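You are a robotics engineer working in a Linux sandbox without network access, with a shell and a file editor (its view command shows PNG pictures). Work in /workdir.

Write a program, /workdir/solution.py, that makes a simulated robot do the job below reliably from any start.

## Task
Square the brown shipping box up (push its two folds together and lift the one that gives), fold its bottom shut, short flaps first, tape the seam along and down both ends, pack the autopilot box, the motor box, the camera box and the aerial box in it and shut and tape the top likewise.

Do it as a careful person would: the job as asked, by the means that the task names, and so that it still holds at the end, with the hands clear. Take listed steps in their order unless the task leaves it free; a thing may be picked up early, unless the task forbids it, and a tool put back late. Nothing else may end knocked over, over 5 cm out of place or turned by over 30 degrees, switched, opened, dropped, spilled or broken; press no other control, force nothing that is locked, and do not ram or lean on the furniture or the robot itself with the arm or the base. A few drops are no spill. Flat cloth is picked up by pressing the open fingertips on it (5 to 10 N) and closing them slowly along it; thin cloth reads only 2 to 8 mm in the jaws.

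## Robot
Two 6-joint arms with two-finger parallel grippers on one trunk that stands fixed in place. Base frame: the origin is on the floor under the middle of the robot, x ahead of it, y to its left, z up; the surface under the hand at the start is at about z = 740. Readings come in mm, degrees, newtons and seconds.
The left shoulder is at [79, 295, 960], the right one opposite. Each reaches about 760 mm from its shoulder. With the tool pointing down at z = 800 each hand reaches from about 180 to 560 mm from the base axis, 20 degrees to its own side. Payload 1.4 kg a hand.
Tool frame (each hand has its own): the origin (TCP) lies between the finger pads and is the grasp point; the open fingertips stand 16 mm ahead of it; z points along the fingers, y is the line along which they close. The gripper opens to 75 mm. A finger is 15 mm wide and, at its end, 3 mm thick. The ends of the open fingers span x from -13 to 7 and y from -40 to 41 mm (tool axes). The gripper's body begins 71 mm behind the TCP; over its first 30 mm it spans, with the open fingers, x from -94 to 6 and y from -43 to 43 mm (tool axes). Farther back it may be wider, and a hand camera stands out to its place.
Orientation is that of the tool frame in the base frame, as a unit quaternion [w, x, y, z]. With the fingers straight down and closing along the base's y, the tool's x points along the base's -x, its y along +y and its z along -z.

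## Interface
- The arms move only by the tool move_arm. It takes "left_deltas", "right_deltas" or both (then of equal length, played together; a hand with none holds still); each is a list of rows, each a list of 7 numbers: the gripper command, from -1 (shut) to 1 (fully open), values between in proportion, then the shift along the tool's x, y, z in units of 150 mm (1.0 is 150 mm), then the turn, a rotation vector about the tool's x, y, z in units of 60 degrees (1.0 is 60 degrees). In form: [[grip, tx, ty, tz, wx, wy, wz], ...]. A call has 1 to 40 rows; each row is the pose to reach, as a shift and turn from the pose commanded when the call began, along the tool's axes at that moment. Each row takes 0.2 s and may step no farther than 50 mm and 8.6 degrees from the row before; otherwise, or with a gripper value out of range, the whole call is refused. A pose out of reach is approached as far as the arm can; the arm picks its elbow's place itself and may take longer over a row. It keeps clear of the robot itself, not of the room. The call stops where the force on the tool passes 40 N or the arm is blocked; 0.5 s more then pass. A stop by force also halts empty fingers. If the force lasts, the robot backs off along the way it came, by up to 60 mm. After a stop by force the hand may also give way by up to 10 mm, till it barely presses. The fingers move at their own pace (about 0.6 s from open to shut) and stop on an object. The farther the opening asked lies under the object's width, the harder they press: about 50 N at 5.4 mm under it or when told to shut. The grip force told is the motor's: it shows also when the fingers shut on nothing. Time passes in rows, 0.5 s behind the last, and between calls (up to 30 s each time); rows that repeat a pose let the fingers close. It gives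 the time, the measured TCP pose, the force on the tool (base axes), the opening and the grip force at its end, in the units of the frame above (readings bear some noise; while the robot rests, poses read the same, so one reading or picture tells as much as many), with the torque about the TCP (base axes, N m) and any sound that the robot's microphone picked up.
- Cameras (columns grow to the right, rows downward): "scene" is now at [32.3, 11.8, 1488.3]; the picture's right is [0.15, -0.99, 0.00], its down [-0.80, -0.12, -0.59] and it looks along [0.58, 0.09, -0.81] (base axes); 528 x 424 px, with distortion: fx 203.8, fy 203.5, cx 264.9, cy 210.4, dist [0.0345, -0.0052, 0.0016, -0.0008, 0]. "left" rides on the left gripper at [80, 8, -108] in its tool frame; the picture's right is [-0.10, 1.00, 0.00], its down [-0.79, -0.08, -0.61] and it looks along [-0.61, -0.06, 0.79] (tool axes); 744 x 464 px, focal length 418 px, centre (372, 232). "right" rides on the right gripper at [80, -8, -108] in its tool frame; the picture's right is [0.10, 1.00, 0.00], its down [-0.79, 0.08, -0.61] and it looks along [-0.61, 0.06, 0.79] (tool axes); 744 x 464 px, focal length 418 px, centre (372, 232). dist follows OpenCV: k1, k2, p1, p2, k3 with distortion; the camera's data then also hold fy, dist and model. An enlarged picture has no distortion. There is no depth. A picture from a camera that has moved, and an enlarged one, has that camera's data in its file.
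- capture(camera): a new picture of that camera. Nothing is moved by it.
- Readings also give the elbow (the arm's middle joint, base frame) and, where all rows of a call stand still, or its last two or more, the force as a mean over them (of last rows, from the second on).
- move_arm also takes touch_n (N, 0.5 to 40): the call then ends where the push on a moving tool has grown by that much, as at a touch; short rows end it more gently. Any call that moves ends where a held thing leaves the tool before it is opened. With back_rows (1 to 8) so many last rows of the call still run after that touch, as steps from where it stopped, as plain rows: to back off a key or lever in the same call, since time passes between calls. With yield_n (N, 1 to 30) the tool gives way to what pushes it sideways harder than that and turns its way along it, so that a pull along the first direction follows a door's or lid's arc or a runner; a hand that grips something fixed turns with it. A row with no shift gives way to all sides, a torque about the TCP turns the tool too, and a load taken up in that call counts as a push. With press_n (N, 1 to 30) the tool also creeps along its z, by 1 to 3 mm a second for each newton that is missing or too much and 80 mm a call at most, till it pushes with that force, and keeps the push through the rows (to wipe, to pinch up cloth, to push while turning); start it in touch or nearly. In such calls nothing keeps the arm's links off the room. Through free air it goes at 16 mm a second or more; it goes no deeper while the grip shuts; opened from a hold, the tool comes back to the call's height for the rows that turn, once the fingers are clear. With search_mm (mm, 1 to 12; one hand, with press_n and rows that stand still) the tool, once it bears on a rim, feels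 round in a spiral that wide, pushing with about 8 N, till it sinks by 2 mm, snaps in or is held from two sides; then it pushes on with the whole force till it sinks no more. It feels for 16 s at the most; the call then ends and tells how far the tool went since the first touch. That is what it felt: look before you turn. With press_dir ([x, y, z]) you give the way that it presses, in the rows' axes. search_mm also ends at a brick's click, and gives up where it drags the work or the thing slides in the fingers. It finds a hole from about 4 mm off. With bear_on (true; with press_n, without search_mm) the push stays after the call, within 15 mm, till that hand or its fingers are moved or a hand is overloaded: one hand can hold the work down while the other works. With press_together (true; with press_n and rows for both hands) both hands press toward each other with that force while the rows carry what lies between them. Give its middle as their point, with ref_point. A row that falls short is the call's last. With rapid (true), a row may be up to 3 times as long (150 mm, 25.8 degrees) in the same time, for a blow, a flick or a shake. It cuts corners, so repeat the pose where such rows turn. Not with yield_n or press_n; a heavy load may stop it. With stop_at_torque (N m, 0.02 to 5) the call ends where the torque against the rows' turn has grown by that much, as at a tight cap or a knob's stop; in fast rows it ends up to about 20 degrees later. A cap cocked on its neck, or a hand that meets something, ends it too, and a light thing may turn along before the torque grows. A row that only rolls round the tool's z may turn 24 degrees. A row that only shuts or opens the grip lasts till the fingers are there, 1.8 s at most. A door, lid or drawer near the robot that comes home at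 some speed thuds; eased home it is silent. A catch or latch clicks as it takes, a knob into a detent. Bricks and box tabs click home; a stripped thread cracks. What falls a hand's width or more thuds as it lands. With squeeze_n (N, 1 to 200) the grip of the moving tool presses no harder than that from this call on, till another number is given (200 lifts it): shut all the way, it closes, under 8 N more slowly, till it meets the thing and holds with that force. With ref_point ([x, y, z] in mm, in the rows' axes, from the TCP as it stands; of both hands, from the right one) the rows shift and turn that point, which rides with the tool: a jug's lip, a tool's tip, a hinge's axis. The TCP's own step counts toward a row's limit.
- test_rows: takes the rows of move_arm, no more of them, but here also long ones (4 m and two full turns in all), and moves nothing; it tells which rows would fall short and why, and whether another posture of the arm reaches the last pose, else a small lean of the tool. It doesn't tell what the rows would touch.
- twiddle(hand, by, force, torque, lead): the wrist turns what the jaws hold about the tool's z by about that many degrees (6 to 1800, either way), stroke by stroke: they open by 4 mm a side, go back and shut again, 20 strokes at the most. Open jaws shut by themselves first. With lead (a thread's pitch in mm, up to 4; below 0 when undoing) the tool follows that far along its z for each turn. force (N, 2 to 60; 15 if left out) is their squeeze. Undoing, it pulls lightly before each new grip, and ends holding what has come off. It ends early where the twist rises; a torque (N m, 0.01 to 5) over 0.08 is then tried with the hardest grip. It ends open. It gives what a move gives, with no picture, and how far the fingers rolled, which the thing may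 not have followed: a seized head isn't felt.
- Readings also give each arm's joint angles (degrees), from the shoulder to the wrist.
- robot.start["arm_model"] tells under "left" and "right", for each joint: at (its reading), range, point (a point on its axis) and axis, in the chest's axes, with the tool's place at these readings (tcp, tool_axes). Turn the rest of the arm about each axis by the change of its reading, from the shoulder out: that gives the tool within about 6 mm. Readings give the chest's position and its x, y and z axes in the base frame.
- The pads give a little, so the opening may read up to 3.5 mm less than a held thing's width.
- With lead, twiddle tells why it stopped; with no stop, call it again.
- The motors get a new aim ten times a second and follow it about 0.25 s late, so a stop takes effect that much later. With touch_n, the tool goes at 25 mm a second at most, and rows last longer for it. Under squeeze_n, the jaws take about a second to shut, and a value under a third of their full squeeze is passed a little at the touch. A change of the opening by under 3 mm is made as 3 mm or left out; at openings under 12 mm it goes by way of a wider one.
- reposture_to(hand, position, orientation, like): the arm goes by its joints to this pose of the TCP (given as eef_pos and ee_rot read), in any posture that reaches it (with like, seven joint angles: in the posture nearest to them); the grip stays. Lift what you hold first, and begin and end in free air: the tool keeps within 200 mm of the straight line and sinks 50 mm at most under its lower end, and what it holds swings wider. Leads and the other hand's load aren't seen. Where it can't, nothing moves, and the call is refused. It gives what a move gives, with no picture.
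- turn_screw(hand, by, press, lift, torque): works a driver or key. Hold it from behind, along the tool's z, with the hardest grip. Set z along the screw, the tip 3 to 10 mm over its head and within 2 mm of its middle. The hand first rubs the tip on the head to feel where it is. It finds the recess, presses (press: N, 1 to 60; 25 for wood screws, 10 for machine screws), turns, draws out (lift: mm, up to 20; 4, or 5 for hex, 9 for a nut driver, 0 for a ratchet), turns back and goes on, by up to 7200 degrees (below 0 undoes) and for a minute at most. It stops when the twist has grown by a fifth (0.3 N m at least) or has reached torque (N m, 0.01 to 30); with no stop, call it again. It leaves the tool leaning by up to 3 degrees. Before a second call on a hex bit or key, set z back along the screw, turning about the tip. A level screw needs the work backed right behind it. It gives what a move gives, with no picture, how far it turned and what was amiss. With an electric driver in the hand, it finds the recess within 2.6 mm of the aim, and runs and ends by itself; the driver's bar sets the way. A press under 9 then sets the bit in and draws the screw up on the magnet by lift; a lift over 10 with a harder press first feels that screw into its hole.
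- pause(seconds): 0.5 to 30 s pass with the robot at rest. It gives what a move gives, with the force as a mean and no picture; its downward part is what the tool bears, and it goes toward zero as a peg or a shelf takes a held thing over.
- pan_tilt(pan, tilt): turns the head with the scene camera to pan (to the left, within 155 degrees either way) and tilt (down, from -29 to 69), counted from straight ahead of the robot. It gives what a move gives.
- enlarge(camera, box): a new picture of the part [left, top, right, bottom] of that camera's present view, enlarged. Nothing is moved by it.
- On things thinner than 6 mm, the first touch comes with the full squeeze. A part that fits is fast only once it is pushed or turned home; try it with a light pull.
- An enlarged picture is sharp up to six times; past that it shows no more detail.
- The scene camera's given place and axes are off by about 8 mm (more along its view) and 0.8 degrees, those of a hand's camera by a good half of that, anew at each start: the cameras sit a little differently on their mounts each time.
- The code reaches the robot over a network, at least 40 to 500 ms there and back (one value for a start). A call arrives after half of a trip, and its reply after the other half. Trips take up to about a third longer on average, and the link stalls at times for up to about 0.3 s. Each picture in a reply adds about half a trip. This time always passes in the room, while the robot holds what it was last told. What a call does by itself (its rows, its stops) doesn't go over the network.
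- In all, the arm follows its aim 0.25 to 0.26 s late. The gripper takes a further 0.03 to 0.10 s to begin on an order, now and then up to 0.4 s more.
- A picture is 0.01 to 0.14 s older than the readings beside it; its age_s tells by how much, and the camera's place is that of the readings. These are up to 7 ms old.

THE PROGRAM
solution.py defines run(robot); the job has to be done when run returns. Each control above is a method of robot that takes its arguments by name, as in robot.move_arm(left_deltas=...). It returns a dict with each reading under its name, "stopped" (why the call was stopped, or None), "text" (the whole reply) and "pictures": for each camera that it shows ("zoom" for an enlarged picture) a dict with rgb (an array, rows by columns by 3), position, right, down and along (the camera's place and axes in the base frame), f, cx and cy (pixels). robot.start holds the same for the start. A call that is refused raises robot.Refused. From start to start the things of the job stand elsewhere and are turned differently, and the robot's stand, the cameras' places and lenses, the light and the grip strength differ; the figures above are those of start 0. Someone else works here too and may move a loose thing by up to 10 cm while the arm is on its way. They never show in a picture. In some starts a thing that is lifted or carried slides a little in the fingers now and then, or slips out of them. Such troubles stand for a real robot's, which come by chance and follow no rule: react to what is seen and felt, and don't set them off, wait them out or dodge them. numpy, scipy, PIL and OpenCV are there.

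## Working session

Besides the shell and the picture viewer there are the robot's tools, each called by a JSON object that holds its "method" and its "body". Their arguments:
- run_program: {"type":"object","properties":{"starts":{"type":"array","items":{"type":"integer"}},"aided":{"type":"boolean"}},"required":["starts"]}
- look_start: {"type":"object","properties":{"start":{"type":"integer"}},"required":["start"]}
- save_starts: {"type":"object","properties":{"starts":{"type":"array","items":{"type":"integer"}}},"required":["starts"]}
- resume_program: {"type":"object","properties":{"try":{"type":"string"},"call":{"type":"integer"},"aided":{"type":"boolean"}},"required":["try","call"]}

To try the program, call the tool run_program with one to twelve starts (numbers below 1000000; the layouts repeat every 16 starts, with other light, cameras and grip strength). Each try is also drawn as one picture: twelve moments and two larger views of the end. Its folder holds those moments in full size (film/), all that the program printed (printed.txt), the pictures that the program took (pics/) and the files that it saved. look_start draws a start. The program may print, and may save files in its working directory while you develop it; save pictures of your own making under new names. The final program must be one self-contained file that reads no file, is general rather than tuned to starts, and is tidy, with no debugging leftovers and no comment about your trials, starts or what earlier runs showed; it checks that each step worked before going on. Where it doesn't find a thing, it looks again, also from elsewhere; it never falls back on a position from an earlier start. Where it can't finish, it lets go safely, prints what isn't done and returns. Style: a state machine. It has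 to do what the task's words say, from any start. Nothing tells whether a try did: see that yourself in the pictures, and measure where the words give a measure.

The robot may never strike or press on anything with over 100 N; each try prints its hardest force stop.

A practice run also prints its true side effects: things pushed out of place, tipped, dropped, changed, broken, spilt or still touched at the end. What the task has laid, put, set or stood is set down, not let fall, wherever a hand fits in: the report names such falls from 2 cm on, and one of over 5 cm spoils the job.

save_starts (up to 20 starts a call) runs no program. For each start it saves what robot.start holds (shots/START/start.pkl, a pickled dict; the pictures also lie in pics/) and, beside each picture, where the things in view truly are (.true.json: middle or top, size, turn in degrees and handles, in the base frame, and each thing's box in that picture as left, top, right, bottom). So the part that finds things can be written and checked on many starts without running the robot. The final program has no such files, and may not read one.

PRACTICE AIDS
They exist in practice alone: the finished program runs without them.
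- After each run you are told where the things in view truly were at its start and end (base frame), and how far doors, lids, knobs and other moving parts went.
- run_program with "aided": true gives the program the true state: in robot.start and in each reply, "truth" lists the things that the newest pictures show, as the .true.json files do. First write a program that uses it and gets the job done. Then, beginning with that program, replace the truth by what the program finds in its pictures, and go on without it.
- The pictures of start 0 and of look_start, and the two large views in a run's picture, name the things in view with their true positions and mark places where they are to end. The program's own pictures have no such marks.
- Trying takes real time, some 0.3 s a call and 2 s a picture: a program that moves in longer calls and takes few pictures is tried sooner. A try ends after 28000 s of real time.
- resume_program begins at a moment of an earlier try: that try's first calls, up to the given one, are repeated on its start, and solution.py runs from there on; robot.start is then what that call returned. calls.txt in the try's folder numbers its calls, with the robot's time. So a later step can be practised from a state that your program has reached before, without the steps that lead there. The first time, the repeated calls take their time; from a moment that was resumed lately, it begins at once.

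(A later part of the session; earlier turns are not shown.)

```bash
cd /workdir; cat src/b_eye.py
```

```text
# ---------------------------------------------------------------- the things of the job

LENGTH, WIDTH, WALL, FLAP, CARD = 220.0, 150.0, 101.0, 76.0, 3.5
ITEMS = {'autopilot': ('blue', (95, 54, 30)), 'motor': ('red', (55, 50, 40)),
         'camera': ('yellow', (65, 45, 35)), 'aerial': ('green', (85, 36, 30))}
ROLL, HANDLE, ROLLER = vec(37, 8, 0), vec(-45, -17, 0), vec(142, -51, 0)
GUN_MIDDLE = 29.0


def tube(place, shear, far):
    """The box on a long wall, whose middle is the place: its end walls raised by `shear`, its far flaps `far` long."""
    shift, ends = WIDTH * cos(shear), (-WALL / 2 - FLAP, WALL / 2 + far)
    return [place.all(np.r_[corners((-112, 112), ends, (0,)),
                            corners((shift - 112, shift + 112), ends, (WIDTH * sin(shear) + 2 * CARD,))])]


def carton(place, rim, short, long):
    """The box standing with its rim at this height and its upper flaps turned in by these angles."""
    u, v = LENGTH / 2 + CARD, WIDTH / 2 + CARD
    solids = [corners((-u, u), (-v, v), (0, rim))]
    for s in (1, -1):
        solids.append(np.r_[corners((s * u,), (7 - v, v - 7), (rim - CARD,)),
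                            corners((s * (u - FLAP * sin(short)),), (7 - v, v - 7), (rim - CARD + FLAP * cos(short),))])
        solids.append(np.r_[corners((4 - u, u - 4), (s * v,), (rim,)),
                            corners((4 - u, u - 4), (s * (v - FLAP * sin(long)),), (rim + FLAP * cos(long),))])
    return [place.all(solid) for solid in solids]


def cuboid(place, length, width, height):
    return [place.all(corners((-length / 2, length / 2), (-width / 2, width / 2), (0, height)))]


def gun(place):
    roll = [ROLL + (54.5 * cos(a), 54.5 * sin(a), z) for a in range(0, 360, 20) for z in (5, 53)]
    return [place.all(np.array(roll)), place.all(corners((-153, -23), (-28, -6), (4, 36)))]


class Thing:
    """A thing on the table: its outline is shape(place, *form), and it looks the same when turned by `period`."""

    def __init__(self, name, colour, shape, form=(), period=180):
        self.name, self.colour, self.shape, self.form, self.period = name, colour, shape, form, period
        self.place = None

    def solids(self, place=None):
        return self.shape(place or self.place, *self.form)

    def block(self, place=None):
        return Block(place or self.place, self.solids(place))


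# ---------------------------------------------------------------- pictures

def tints(rgb):
    """Redness, yellowness and lightness of each pixel, as logarithms."""
    logs = np.log(cv2.GaussianBlur(np.asarray(rgb, np.float32), (0, 0), 0.8) + 6)
    return np.dstack([logs[..., 0] - logs[..., 1], logs[..., 1] - logs[..., 2], logs.mean(axis=2)])


def table_tint(rgb):
    """The commonest beige of a picture."""
    pixels = tints(rgb)[::3, ::3].reshape(-1, 3)
    tint = vec(0.09, 0.19, 5.0)
    for radius in (0.09, 0.07, 0.05, 0.05):
        alike = (np.linalg.norm(pixels[:, :2] - tint[:2], axis=1) < radius) & (pixels[:, 2] > 4.2)
        if alike.sum() > 200:
            tint = np.median(pixels[alike], axis=0)
    return tint


class View:
    """An undistorted picture with its camera's place, and its pixels sorted by colour."""

    def __init__(self, picture, table, shift=(0, 0, 0), twist=np.eye(3)):
        self.origin = vec(*picture['position']) + shift
        self.axes = twist @ np.column_stack([picture['right'], picture['down'], picture['along']])
        self.f, self.centre = picture['f'], vec(picture['cx'], picture['cy'])
        red, yellow, self.light = np.moveaxis(tints(picture['rgb']) - table, 2, 0)
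        self.warmth, self.hidden = red + yellow, np.zeros(red.shape, bool)
        self.colour = {'blue': yellow < -0.45, 'green': (red < -0.35) & (yellow > -0.45),
                       'red': (red > 0.4) & (yellow < 0.2), 'yellow': (yellow > 0.55) & (red < 0.19),
                       'orange': (yellow > 0.38) & (red > 0.19),
                       'brown': (self.warmth > 0.14) & (red > 0.04) & (red < 0.4) & (yellow > 0.02) & (yellow < 0.38),
                       'beige': (np.hypot(red, yellow) < 0.1) & (self.light > -0.7)}
        self.colour['dark'] = (self.light < -0.6) & (np.abs(self.warmth + 0.15) < 0.25)

    def pixels(self, points):
        seen = (points - self.origin) @ self.axes
        return self.centre + self.f * seen[..., :2] / np.maximum(seen[..., 2:], 20.0)

    def on_level(self, pixel, z):
        ray = self.axes @ np.r_[(pixel - self.centre) / self.f, 1]
        return self.origin + ray * (z - self.origin[2]) / ray[2]

    def scale(self, point):
        """Pixels to a millimetre at a point."""
        return self.f / max((point - self.origin) @ self.axes[:, 2], 20.0)

    def sample(self, image, points):
        where = self.pixels(points).astype(np.float32)
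        return cv2.remap(image.astype(np.float32), where[..., 0], where[..., 1], cv2.INTER_LINEAR)

    def cover(self, solids):
        mask = np.zeros(self.light.shape, np.uint8)
        for solid in solids:
            cv2.fillConvexPoly(mask, cv2.convexHull(np.int32(self.pixels(solid) * 16)), 1, shift=4)
        return mask

    def hide_arms(self, hands):
        mask = self.hidden.astype(np.uint8)
        for h in hands:
            joints = forward(h.side, h.q)[2][1:5]
            for a, b, radius in zip(joints, joints[1:], (62, 56, 45)):
                ends = [tuple(int(v) for v in self.pixels(p)) for p in (a, b)]
                cv2.line(mask, *ends, 1, int(2 * radius * max(self.scale(a), self.scale(b))))
        self.hidden = mask > 0

    def any(self, *colours):
        return np.any([self.colour[c] for c in colours], axis=0)

    def votes(self, colour):
        """For each pixel, how far it speaks for (up to 1) or against (down to -1) a thing of this colour."""
        printed = ('blue', 'green', 'red', 'yellow')
        if colour == 'brown':
            votes = np.where(self.any('brown', 'orange'), 1.0, np.where(self.any('dark', *printed), 0.0, -1.0))
        elif colour == 'orange':
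            votes = np.where(self.any('orange', 'red'), 1.0, np.where(self.any('dark'), 0.0, -1.0))
        else:
            votes = np.where(self.any(colour), 1.0, np.where(self.warmth < -0.13, 0.7, -0.3))
            votes = np.where(self.any('beige', *(c for c in printed if c != colour)), -1.0, votes)
            votes = np.where(self.any('dark'), 0.0, votes)
        return (votes * ~self.hidden).astype(np.float32)

    def fit(self, votes, shape, guess, steps):
        """The numbers for which the outline of shape(*numbers) takes in the most votes, by a pattern search."""
        def score(numbers):
            mask = self.cover(shape(*numbers))
            return cv2.mean(votes, mask)[0] * cv2.countNonZero(mask)

        best = vec(*guess)
        top, moves = score(best), [move for move in np.diag(vec(*steps)) if move.any()]
        moves += [a + s * b for i, a in enumerate(moves) for b in moves[:i] for s in (1, -1)]
        for size in (1, 0.5, 0.25, 0.12, 0.06):
            for _ in range(15):
                before = top
                for trial in (s * size * move for move in moves for s in (1, -1)):
                    value = score(best + trial)
                    if value > top:
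                        best, top = best + trial, value
                if top == before:
                    break
        return best, top

    def agreement(self, votes, solids):
        """How well an outline suits the votes, from 0 to 1: full inside, empty just outside, and mostly in sight."""
        inside = self.cover(solids)
        rim = int(2 * max(3, 8 * self.scale(solids[0].mean(axis=0))) + 1)
        around = cv2.dilate(inside, np.ones((rim, rim), np.uint8)) > inside
        inner = (inside > 0) & ~(cv2.erode(inside, np.ones((rim, rim), np.uint8)) > 0)
        good = np.sum(votes[inner] > 0) + np.sum(votes[around] < 0)
        bad = np.sum(votes[inner] < -0.5) + np.sum(votes[around] > 0)
        return good / max(good + bad, 0.4 * (inner.sum() + around.sum()), 1)

    def find(self, thing, seeds, loose=()):
        """The best fit of a thing from these places, with steps `loose` for its form: (agreement, place, form)."""
        def shape(x, y, yaw, *form):
            return thing.shape(Place(x, y, yaw), *form)

        votes = self.votes(thing.colour)
        steps = (14, 14, 8) + (loose or (0,) * len(thing.form))
        fits = [self.fit(votes, shape, (s.x, s.y, s.yaw, *thing.form), steps) for s in seeds]
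        if not fits:
            return 0.0, None, None
        best = max(fits, key=lambda fit: fit[1])[0]
        return self.agreement(votes, shape(*best)), Place(*best[:3]), tuple(best[3:])

    def blobs(self, colour, z, least):
        """The middles, at height z, of the patches of a colour that are over `least` mm2, largest first."""
        mask = cv2.morphologyEx((self.colour[colour] & ~self.hidden).astype(np.uint8), cv2.MORPH_CLOSE, np.ones((3, 3)))
        _, _, stats, middles = cv2.connectedComponentsWithStats(mask)
        points = [self.on_level(m, z) for m in middles[1:]]
        found = [(area / self.scale(p) ** 2, p) for area, p in zip(stats[1:, cv2.CC_STAT_AREA], points)]
        found.sort(key=lambda blob: -blob[0])
        return [p for area, p in found if area > least and 130 < p[0] < 850 and abs(p[1]) < 850]

    def fingertip(self, hand):
        """The pixel where the shut fingers of a hand end, or None."""
        tip, along = hand.point(), hand.rot[:, 2]
        guess, scale = self.pixels(tip), self.scale(tip)
        ahead = unit(self.pixels(tip + along) - guess)
        grey = ((self.light < -0.45) & (self.warmth < 0.0) & (self.warmth > -0.5)).astype(np.uint8)
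        labels = cv2.connectedComponents(cv2.morphologyEx(grey, cv2.MORPH_OPEN, np.ones((2, 2))))[1]
        root = labels[self.cover([hand.point(np.zeros(3)) + corners((-40, 0), (-12, 12), (-70, -45)) @ hand.rot.T]) > 0]
        if not root.any():
            return None
        spots = np.argwhere(labels == np.bincount(root[root > 0]).argmax())[:, ::-1] - 0.5
        spots = spots[np.linalg.norm(spots - guess, axis=1) < 60 * scale]
        if len(spots) < 50:
            return None
        reach = spots @ ahead
        end = spots[reach > reach.max() - 2.0 * scale]
        return end.mean(axis=0) + ahead * scale if np.ptp(end @ (ahead[1], -ahead[0])) < 20 * scale else None


class Eye:
    """Takes pictures, and corrects the scene camera's place by where it has seen the fingertips."""

    def __init__(self, robot, hands):
        self.robot, self.hands = robot, hands
        self.shift, self.twist, self.tints, self.whole = np.zeros(3), np.eye(3), {}, None

    def turn(self, pan, tilt):
        self.robot.pan_tilt(pan=pan, tilt=tilt)
        picture = self.robot.capture(camera='scene')['pictures']['scene']
        self.tints['scene'] = table_tint(picture['rgb'])
        self.whole = View(picture, self.tints['scene'])

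    def look(self, points, margin):
        """An enlarged scene picture that holds these points."""
        spots = self.whole.pixels(np.atleast_2d(points))
        size = vec(*self.whole.light.shape[::-1])
        room = margin * self.whole.scale(np.atleast_2d(points).mean(axis=0))
        half = size * min(np.max((np.ptp(spots, axis=0) / 2 + room) / size), 0.5)
        middle = np.clip((spots.min(axis=0) + spots.max(axis=0)) / 2, half, size - half)
        reply = self.robot.enlarge(camera='scene', box=[int(v) for v in np.r_[middle - half, middle + half]])
        view = View(reply['pictures']['zoom'], self.tints['scene'], self.shift, self.twist)
        view.hide_arms(self.hands)
        return view

    def from_hand(self, hand):
        picture = self.robot.capture(camera=hand.name)['pictures'][hand.name]
        return View(picture, self.tints.setdefault(hand.name, table_tint(picture['rgb'])), hand.offset)

    def calibrate(self, sightings):
        """Fits the camera's place and the hands' offsets to sightings (view, hand, read fingertip, pixel)."""
        def misses(x):
            twist = Rot.from_rotvec(np.radians(x[3:6])).as_matrix()
            errors = [x / np.repeat([6.0, 0.55, 2.5, 2.5], 3)]
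            for view, hand, tip, pixel in sightings:
                seen = (tip + x[6:].reshape(2, 3)[self.hands.index(hand)] - view.origin - x[:3]) @ twist @ view.axes
                errors.append((seen[:2] - (pixel - view.centre) * seen[2] / view.f) / 3.0)
            return np.concatenate(errors)

        x = least_squares(misses, np.zeros(12), loss='soft_l1', f_scale=2.0).x
        self.shift, self.twist = x[:3], Rot.from_rotvec(np.radians(x[3:6])).as_matrix()
        for hand, offset in zip(self.hands, x[6:].reshape(2, 3)):
            hand.offset = offset
            hand.aim = hand.aim.shifted(offset)
```

```bash
cd /workdir; cat src/c_job.py
```

```text
# ---------------------------------------------------------------- the job

HEAD = -12, 57
WORKSPACE = corners((200, 760), (-760, 480), (TABLE,))
PARKED = {LEFT: vec(-62, -10, 110, 70, 90, 0), RIGHT: vec(-85, -10, 110, 70, 90, 0)}
ASIDE = vec(-25, -8, 104, 66, 90, 0)
SURE = 0.7
RIM = {'bottom': WALL + FLAP, 'top': WALL + CARD}
# Where each small box goes (along and across the big one), how the tool tilts and leans, and where along it it is held.
PACKING = {'autopilot': (54, 36, 15, 20, -30), 'motor': (-16, -37, 2, -19, 8),
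           'camera': (53, -38, 15, -19, -22), 'aerial': (-48, 42, -10, 20, 27)}


def crease(angle):
    """The moment (N mm) that holds a short flap at an angle."""
    return np.interp(angle, [0, 22, 60, 95, 160], [50, 140, 210, 220, 240])


class Grasp:
    """How the jaws sit on a small box, in that box's axes."""

    def __init__(self, item, turn, tilt, side=0.0, along=0.0):
        self.R = lean(turn, tilt, side)
        self.width = item.form[0] if abs(sin(turn)) > 0.7 else item.form[1]
        self.point = rz(turn) @ (along, 0, max(item.form[2] - 10.0, 22.0))
        self.wide = gap(self.width + 32)

    def aim(self, place, grip):
        return Aim(place.at(*self.point), place.R @ self.R, grip)

    def bulk(self, item):
        radius = item.form[2] / 2
        spots = corners(*((radius - size / 2, size / 2 - radius) for size in item.form[:2]), (radius,))
        return np.c_[(spots - self.point) @ self.R, np.full(len(spots), radius + 3)]


class Job:
    """The state machine: each state does one step, checks it, and names the next state."""

    def __init__(self, robot):
        self.rig = Rig(robot)
        self.left, self.right = self.hands = self.rig.hands
        self.eye = Eye(robot, self.hands)
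        self.box = Thing('shipping box', 'brown', tube, (2.0, FLAP), 360)
        self.gun = Thing('tape gun', 'orange', gun, (), 360)
        self.loose = [Thing(name, colour, cuboid, size) for name, (colour, size) in ITEMS.items()]
        self.end, self.done = 'bottom', []
        self.ground = self.station = self.packing = self.taping = self.gun_home = self.held = None

    # ------------------------------------------------------------ moving about and looking

    def blocks(self, *but):
        things = [t for t in [self.box, self.gun] + self.loose if t.place and t not in but and t is not self.held]
        return [thing.block() for thing in things]

    def travel(self, aims, *but):
        self.rig.travel(aims, self.blocks(*but))

    def stand_aside(self, *hands):
        self.travel({h: h.posed(ASIDE, SHUT) for h in hands or self.hands})

    def park(self, *hands):
        self.travel({h: h.posed(PARKED[h.side], SHUT) for h in hands or self.hands})

    def glance(self, thing, loose=()):
        """Looks for a thing at and round its last place. Tells whether it is there, and notes where."""
        last = thing.place
        view = self.eye.look(np.concatenate(thing.solids()), 115)
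        fit = view.find(thing, [last], loose)
        if fit[0] < 0.8 or not fit[1].near(last, 20, 12):
            fit = max(fit, view.find(thing, self.seeds(thing, view), loose), key=lambda f: f[0])
        if fit[0] >= SURE:
            self.note(thing, *fit[1:])
        return fit[0] >= SURE

    @staticmethod
    def seeds(thing, view):
        """Places from which to fit a thing: on each patch of its colour, turned every way."""
        middle = np.concatenate(thing.solids(Place(0, 0, 0))).mean(axis=0)
        spots = view.blobs(thing.colour, middle[2], 8000 if thing.colour == 'brown' else 150)[:3]
        return [Place(*spot[:2], yaw).moved(*-middle[:2]) for spot in spots for yaw in range(0, thing.period, 45)]

    @staticmethod
    def note(thing, place, form):
        last = thing.place or place
        if thing.shape is tube and form[0] < 15 and abs(wrap(place.yaw - last.yaw)) > 90:
            place = place.moved(WIDTH, 0, 180)
        thing.place, thing.form = Place(place.x, place.y, last.yaw + wrap(place.yaw - last.yaw, thing.period)), form

    def search(self, thing, view, loose=()):
        """Looks for a thing in a picture of the whole table, and then closely."""
        for seed in self.seeds(thing, view)[::thing.period // 45]:
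            near = [s for s in self.seeds(thing, view) if s.near(seed, 250 if thing is self.box else 120, 360)]
            self.note(thing, *view.find(thing, near, loose)[1:])
            if self.glance(thing, loose):
                return True
        return False

    def locate(self, thing, loose=()):
        """Finds a thing anew: near its last place, else all over the table with the arms out of the way."""
        if not (thing.place and self.glance(thing, loose)):
            self.park()
            if not self.search(thing, self.eye.look(WORKSPACE, 0), loose):
                raise Trouble('the %s is not to be seen' % thing.name)
        return thing.place

    def on_table(self, place, length, width):
        """The share of a rectangle that lies on bare table, or on things that will have gone."""
        spots = np.meshgrid(np.linspace(-length / 2, length / 2, 9), np.linspace(-width / 2, width / 2, 9), 0.0)
        cells = np.int32((place.all(np.reshape(spots, (3, -1)).T)[:, :2] + (0, 1000)) / 5)
        return self.ground[tuple(np.clip(cells, 0, np.array(self.ground.shape) - 1).T)].mean()

    # ------------------------------------------------------------ getting ready

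    def calibrate(self):
        """Shows the fingertips to the scene camera, to learn how its place and the hands' readings differ."""
        self.eye.turn(*HEAD)
        sightings = []
        for x, y, z, heading, tilt in ((370, 120, 965, 40, 65), (500, 130, 870, 25, 50), (400, 75, 860, 35, 50),
                                       (380, 270, 850, 5, 45)):
            tips = {h: vec(x, y * h.side - 40, z) for h in self.hands}
            self.travel({h: point_aim(tip, lean(-heading * h.side, tilt)) for h, tip in tips.items()})
            for h in self.hands:
                view = self.eye.look(h.point(), 130)
                pixel = view.fingertip(h)
                if pixel is not None:
                    sightings.append((view, h, h.point(), pixel))
        if len(sightings) < 4:
            raise Trouble('the fingertips are not to be seen')
        self.eye.calibrate(sightings)
        return 'survey'

    def survey(self):
        """Finds every thing and the free table, and chooses where to work."""
        self.park()
        view = self.eye.look(WORKSPACE, 0)
        for thing in [self.box, self.gun] + self.loose:
            if not self.search(thing, view):
                self.locate(thing)
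        self.tell_ends()
        self.gun_home = self.gun.place
        grid = np.stack(np.meshgrid(np.arange(0, 1000, 5.0), np.arange(-1000, 1000, 5.0), TABLE, indexing='ij'), -1)[:, :, 0]
        ground = view.sample(view.any('beige'), grid) > 0.5
        for thing in [self.box] + self.loose:
            ground |= view.sample(cv2.dilate(view.cover(thing.solids()), np.ones((9, 9), np.uint8)), grid) > 0.5
        self.ground = cv2.medianBlur(ground.astype(np.uint8), 5)
        x = max((458, 468, 448), key=lambda x: round(self.on_table(Place(x, -125, -90), 400, 284), 2))
        self.station, self.taping = Place(x, -50, -90), Place(min(x - 8, 450), -50, -33)
        self.packing = max(Place(390, 15, -90), Place(398, 22, -90), key=lambda place: self.on_table(place, 227, 157))
        return 'clear'

    def tell_ends(self):
        """The slots between the flat box's upper flaps lie nearer to its left fold, which tells its ends apart."""
        view = self.eye.look(self.box.solids()[0], 20)

        def darkness(place):
            spots = np.stack(np.meshgrid(np.arange(15.0, 66), np.r_[-112:-65, 65:112], 7.0), -1)[:, :, 0]
            light = view.sample(view.light, place.all(spots))
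            return np.mean(np.median(light, axis=1) - light.min(axis=1))

        self.box.place = max(self.box.place, self.box.place.moved(WIDTH, 0, 180), key=darkness)

    # ------------------------------------------------------------ carrying the small boxes

    def lane(self):
        """The room that the shipping box and the hands round it will need."""
        steps = [self.box.place.moved(75, 0).toward(self.station.moved(75, 0), s).moved(-75, 0) for s in np.linspace(0, 1, 7)]
        work = Block(Place(0, 0, 0), [corners((150, 600), (-330, 150), (TABLE, TABLE + 250))])
        return [work] + [self.box.block(place) for place in steps]

    def packing_block(self):
        return Block(self.packing, carton(self.packing, RIM['top'], 0, 0))

    def fits(self, item, grasp, place, blocks):
        """Whether the left hand can come down on a small box at a place, and go up again."""
        down = grasp.aim(place, grasp.wide)
        aims = down, down.shifted(UP * 50)
        return (self.left.leeway(*aims) > 2.5 and (down.p + down.R @ LENS)[2] > TABLE + 34
                and all(np.all(self.left.room(aim, blocks)[1:] > 2) for aim in aims))

    def grasps(self, item, place, blocks):
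        """The grasps that the left hand can take on a small box, the straightest first."""
        turns = (0, 180, 90, 270) if item.form[0] < 60 else (0, 180)
        options = product(turns, (0, 15, -15) if item.form[1] < 52 else (0,), (0, 15, -15, 30, 42, 50), (0, 12, -12, 22, -22))
        for turn, skew, tilt, side in sorted(options, key=lambda o: abs(o[1]) + abs(o[2]) / 5 + abs(o[3]) + o[0] % 180 / 20):
            if self.fits(item, Grasp(item, turn + skew, tilt, side), place, blocks):
                yield Grasp(item, turn + skew, tilt, side), Grasp(item, turn, tilt)

    def packing_grasp(self, item, place, blocks):
        _, _, tilt, _, along = PACKING[item.name]
        grasps = [Grasp(item, turn, tilt, 0, along) for turn in (0, 180)]
        return next((g for g in grasps if self.fits(item, g, place, blocks + [self.packing_block()])), None)

    def spots(self, item, keep_off):
        """Free places for a small box, with room for the fingers; first those from which it can be packed at once."""
        def outline(thing, place, finger_room):
            sizes = thing.form[0] + finger_room / 2, thing.form[1] + finger_room * 2
            return place.all(corners(*(np.linspace(-size / 2, size / 2, 6) for size in sizes), (1,)))

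        others, second = [t for t in self.loose if t is not item], []
        blocks, margins = [t.block() for t in others], [Block(t.place, [outline(t, t.place, 33)]) for t in others]
        places = [Place(x, y, yaw) for x in range(280, 640, 10) for y in range(200, 420, 15) for yaw in (-90, 0)]
        for place in sorted(places, key=lambda p: p.x + abs(p.y - 265) / 2 + (p.yaw + 90) / 6):
            bare, wide = outline(item, place, 0), outline(item, place, 33)
            if (all(block.distance(bare).min() > 20 for block in keep_off) and all(m.distance(bare).min() > 0 for m in margins)
                    and all(block.distance(wide).min() > 0 for block in blocks)
                    and self.on_table(place, item.form[0] + 36, item.form[1] + 36) == 1):
                if self.packing_grasp(item, place, blocks):
                    yield place
                else:
                    second.append(place)
        yield from (place for place in second[::5] if next(self.grasps(item, place, blocks + [self.packing_block()]), None))

    def shift(self, item, keep_off):
        """Carries a small box to a free place. Tells whether there was a way."""
        blocks = self.blocks(item)
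        grasps = list(islice(self.grasps(item, item.place, blocks), 6))
        for place in (spot.moved(0, 0, turn) for spot in self.spots(item, keep_off) for turn in (0, 180) if grasps):
            for taken, held in grasps:
                if self.fits(item, held, place, blocks):
                    self.pick(item, taken)
                    self.put(item, held, place)
                    return True
        return False

    def pick(self, item, grasp):
        h, rig = self.left, self.rig
        down = grasp.aim(item.place, grasp.wide)
        self.travel({h: down.shifted(UP * 50)})
        rig.settle(h)
        rig.do(Leg({h: down}, step=14))
        rig.settle(h, tries=2)
        if h.error()[2] < 9:
            rig.do(Leg({h: Aim(grip=SHUT)}, rows=4))
        if not grasp.width - 9 < h.width < grasp.width + 5:
            rig.do(Leg({h: Aim(grip=1.0)}, rows=3), {h: down.shifted(UP * 50, 1.0)})
            raise Trouble('the %s box was missed' % item.name)
        self.held = item
        h.bear(1.2, bulk=grasp.bulk(item))
        rig.do(Leg({h: down.shifted(UP * 50, SHUT)}, step=20))

    def put(self, item, grasp, place):
        h, rig = self.left, self.rig
        down = grasp.aim(place, SHUT)
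        self.travel({h: down.shifted(UP * 50)})
        rig.do(Leg({h: down.shifted(UP * 10)}, step=16), Leg({h: down.shifted(-UP * 2)}, step=6))
        h.bear()
        item.place, self.held = place, None
        rig.do(Leg({h: Aim(grip=gap(grasp.width + 24))}, rows=3), Leg({h: Aim(down.p + UP * 50)}, step=25))

    def clear(self):
        """Takes the small boxes that are in the way to the left of the table."""
        lane = self.lane()
        self.park(self.left)
        for item in self.loose:
            self.locate(item)
        in_way = [item for item in self.loose
                  if min(block.distance(item.solids()[0]).min() for block in lane) < 12
                  or not next(self.grasps(item, item.place, [self.packing_block()]), None)]
        if not in_way:
            return 'drag'
        if not any(self.shift(item, lane) for item in sorted(in_way, key=lambda item: -item.place.y)):
            raise Trouble('the %s box cannot be moved out of the way' % in_way[0].name)
        return 'clear'

    # ------------------------------------------------------------ squaring the box up

    def drag(self):
        """Slides the flat box to the station under the fingertips, stroke by stroke."""
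        self.stand_aside()
        place = self.locate(self.box)
        if place.near(self.station, 11, 3):
            return 'square'
        start, goal = place.moved(75, 0), self.station.moved(75, 0)
        end = start.toward(goal, min(1.0, 48 / max(abs(wrap(goal.yaw - start.yaw)), 1)))
        holds = self.drag_holds(start, end)
        if not holds:
            end = Place(*start.toward(goal, 0.7).p[:2], start.yaw)
            holds = self.drag_holds(start, end, alone=True)
        if not holds:
            raise Trouble('the flat box is out of reach')

        def tips(share, height, press=0.0, pull=0.0):
            aims = {}
            for h, (spot, tilt) in holds.items():
                tip, way = start.toward(end, share).at(*spot, height), end.at(*spot, 0) - start.at(*spot, 0)
                push = pull * way / max(np.linalg.norm(way), 12) - UP * press
                aims[h] = point_aim(tip, lean(h.azimuth(tip), tilt), SHUT, push)
            return aims

        self.travel(tips(0, 45))
        self.rig.do(Leg(tips(0, 7), step=15), Leg(tips(0, 7, 5), rows=2),
                    *(Leg(tips(share, 7, 5, 3), step=16) for share in (0.15, 0.4, 0.7, 1)), Leg(tips(1, 7, 5, 3), rows=2),
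                    Leg(tips(1, 7, 5), rows=1), Leg(tips(1, 10), rows=2), tips(1, 50))
        self.box.place = end.moved(-75, 0)
        return 'drag'

    def drag_holds(self, start, end, alone=False):
        """Where on the flat box, and how tilted, the fingers are to press."""
        def holds(h, spots):
            for spot in spots:
                tips = [place.at(*spot, z) for place in (start, end) for z in (7, 50)]
                tilts = [t for t in (5, 15, 25, 35, 43) if h.leeway(*(point_aim(p, lean(h.azimuth(p), t)) for p in tips)) > 4]
                if tilts:
                    yield spot, tilts[0], vec(tips[0][1], tips[2][1])

        if alone:
            options = [{h: hold[:2]} for h in self.hands for hold in holds(h, [(0, 0), (40, 0), (-40, 0)])]
            return min(options, key=lambda o: sum(tilt + abs(spot[0]) for spot, tilt in o.values()), default=None)
        spots = list(product((-140, -80, 0, 80, 140), (-90, 0, 90)))
        pairs = [(a, b) for a, b in product(holds(self.left, spots), holds(self.right, spots)) if min(a[2] - b[2]) > 150]
        best = min(pairs, key=lambda p: p[0][1] + p[1][1] + np.linalg.norm(np.add(p[0][0], p[1][0])) / 4, default=None)
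        return best and {self.left: best[0][:2], self.right: best[1][:2]}

    def raising(self, place, shear, force):
        """The right fingertip's aim as it pushes the lying box's right wall up to an angle."""
        along, across = vec(cos(shear), 0, sin(shear)), vec(-sin(shear), 0, cos(shear))
        if shear <= 90:
            tip, push = WIDTH * along + (4, 0, -np.interp(shear, [10, 90], [4, 18])), vec(-force, 0, 0)
        else:
            tip, push = 130 * along - 4 * across, force * across
        R = place.R @ ry(np.interp(shear, [30, 100], [-3, 10])) @ rz(90) @ DOWN
        return point_aim(place.at(*tip + (113, 0, 0)), R, SHUT, place.R @ push)

    def square(self):
        """Pushes the flat box's two folds together and lifts the right one, till its walls stand."""
        left, right, rig = self.left, self.right, self.rig
        place = self.box.place.moved(0, -4)
        tool = {left: place.R @ ry(-33) @ rz(90) @ DOWN, right: place.R @ ry(-3) @ rz(90) @ DOWN}
        level = {left: 0.0, right: 0.0}

        def tip(h, u, z, push=(0, 0, 0)):
            return point_aim(place.at(u, 0, z + level[h]), tool[h], SHUT, place.R @ push)

        def squeeze(force, z):
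            return Leg({left: tip(left, -113, 0, (0.7 * force, 0, -6 - 0.3 * force)),
                        right: tip(right, 263, z, (-force, 0, 0))}, step=12)

        def arc(shear, force):
            return Leg({left: tip(left, -113, 0, (0.7 * force, 0, -min(6, 2 + force) - 0.3 * force)),
                        right: self.raising(place, shear, force)}, step=15)

        self.travel({left: tip(left, -127, 40), right: tip(right, 284, 40)})
        rig.do({left: tip(left, -127, 14), right: tip(right, 284, 14)})
        rig.settle(left, right)
        rig.do(Leg({left: tip(left, -127, -3, (0, 0, -6)), right: tip(right, 284, -3, (0, 0, -5))}, step=8))
        level.update({h: np.clip(h.point()[2] - TABLE, -10, 10) for h in self.hands})
        place = place.moved(place.local(left.point())[0] + 113, 0)
        rig.do({right: tip(right, 296, 6)}, Leg({right: tip(right, 263, 4, (-2, 0, 0))}, step=8), squeeze(4, 3), squeeze(8, 2))
        rig.do(squeeze(12, 16), squeeze(20, 16), squeeze(26, 16), Leg(squeeze(26, 18).aims, rows=3), arc(20, 12), arc(35, 8))
        if place.local(right.point())[0] < 252:
            rig.do(arc(55, 5), arc(75, 3), arc(90, 2), arc(99, 2))
            rig.wait(3)
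            rig.do(arc(75, 0), arc(55, 0), arc(35, 0))
        rig.do(Leg({h: h.aim.shifted(0) for h in self.hands}, rows=2),
               {left: tip(left, -140, 60), right: right.aim.shifted(place.R @ (30, 0, 20))})
        self.box.place, self.box.form = place.moved(0, 4), (45.0, FLAP)
        return 'check_square'

    def check_square(self):
        self.stand_aside()
        self.locate(self.box, (8, 0))
        shear = self.box.form[0]
        if shear < 25:
            self.box.form = (2.0, FLAP)
            return 'drag'
        return 'overbend' if shear < 84 else 'stand'

    def overbend(self):
        """Pins the box by a flap and bends its walls far over, so that they spring back to square."""
        left, right, rig = self.left, self.right, self.rig
        place, shear = self.box.place, self.box.form[0]
        tool = lean(place.yaw + 65, 42) @ rz(-90)

        def pin(v, z, force=0.0):
            return {left: point_aim(place.at(0, v, z), tool, SHUT, -UP * force)}

        beside = self.raising(place, shear, 0).shifted(place.R @ (28, 0, 0))
        self.travel({**pin(-150, 50), right: beside})
        rig.do(pin(-110, 16))
        rig.settle(left, right)
        rig.do(Leg(pin(-110, 2, 10), step=8))
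        for _ in range(2 if shear < 70 else 1):
            rig.do(*(Leg({right: self.raising(place, a, 2)}, step=15) for a in np.linspace(shear, 130, 5)),
                   Leg({right: self.raising(place, 140, 6)}, step=10))
            rig.wait(4)
            rig.do(*(Leg({right: self.raising(place, a, 0)}, step=22) for a in (120, 100, 75)))
            shear = 80
        rig.do(Leg(pin(-110, 4), rows=2), {**pin(-150, 50), right: right.aim.shifted(place.R @ (25, 0, 15))})
        self.box.form = (88.0, FLAP)
        return 'check_square'
```

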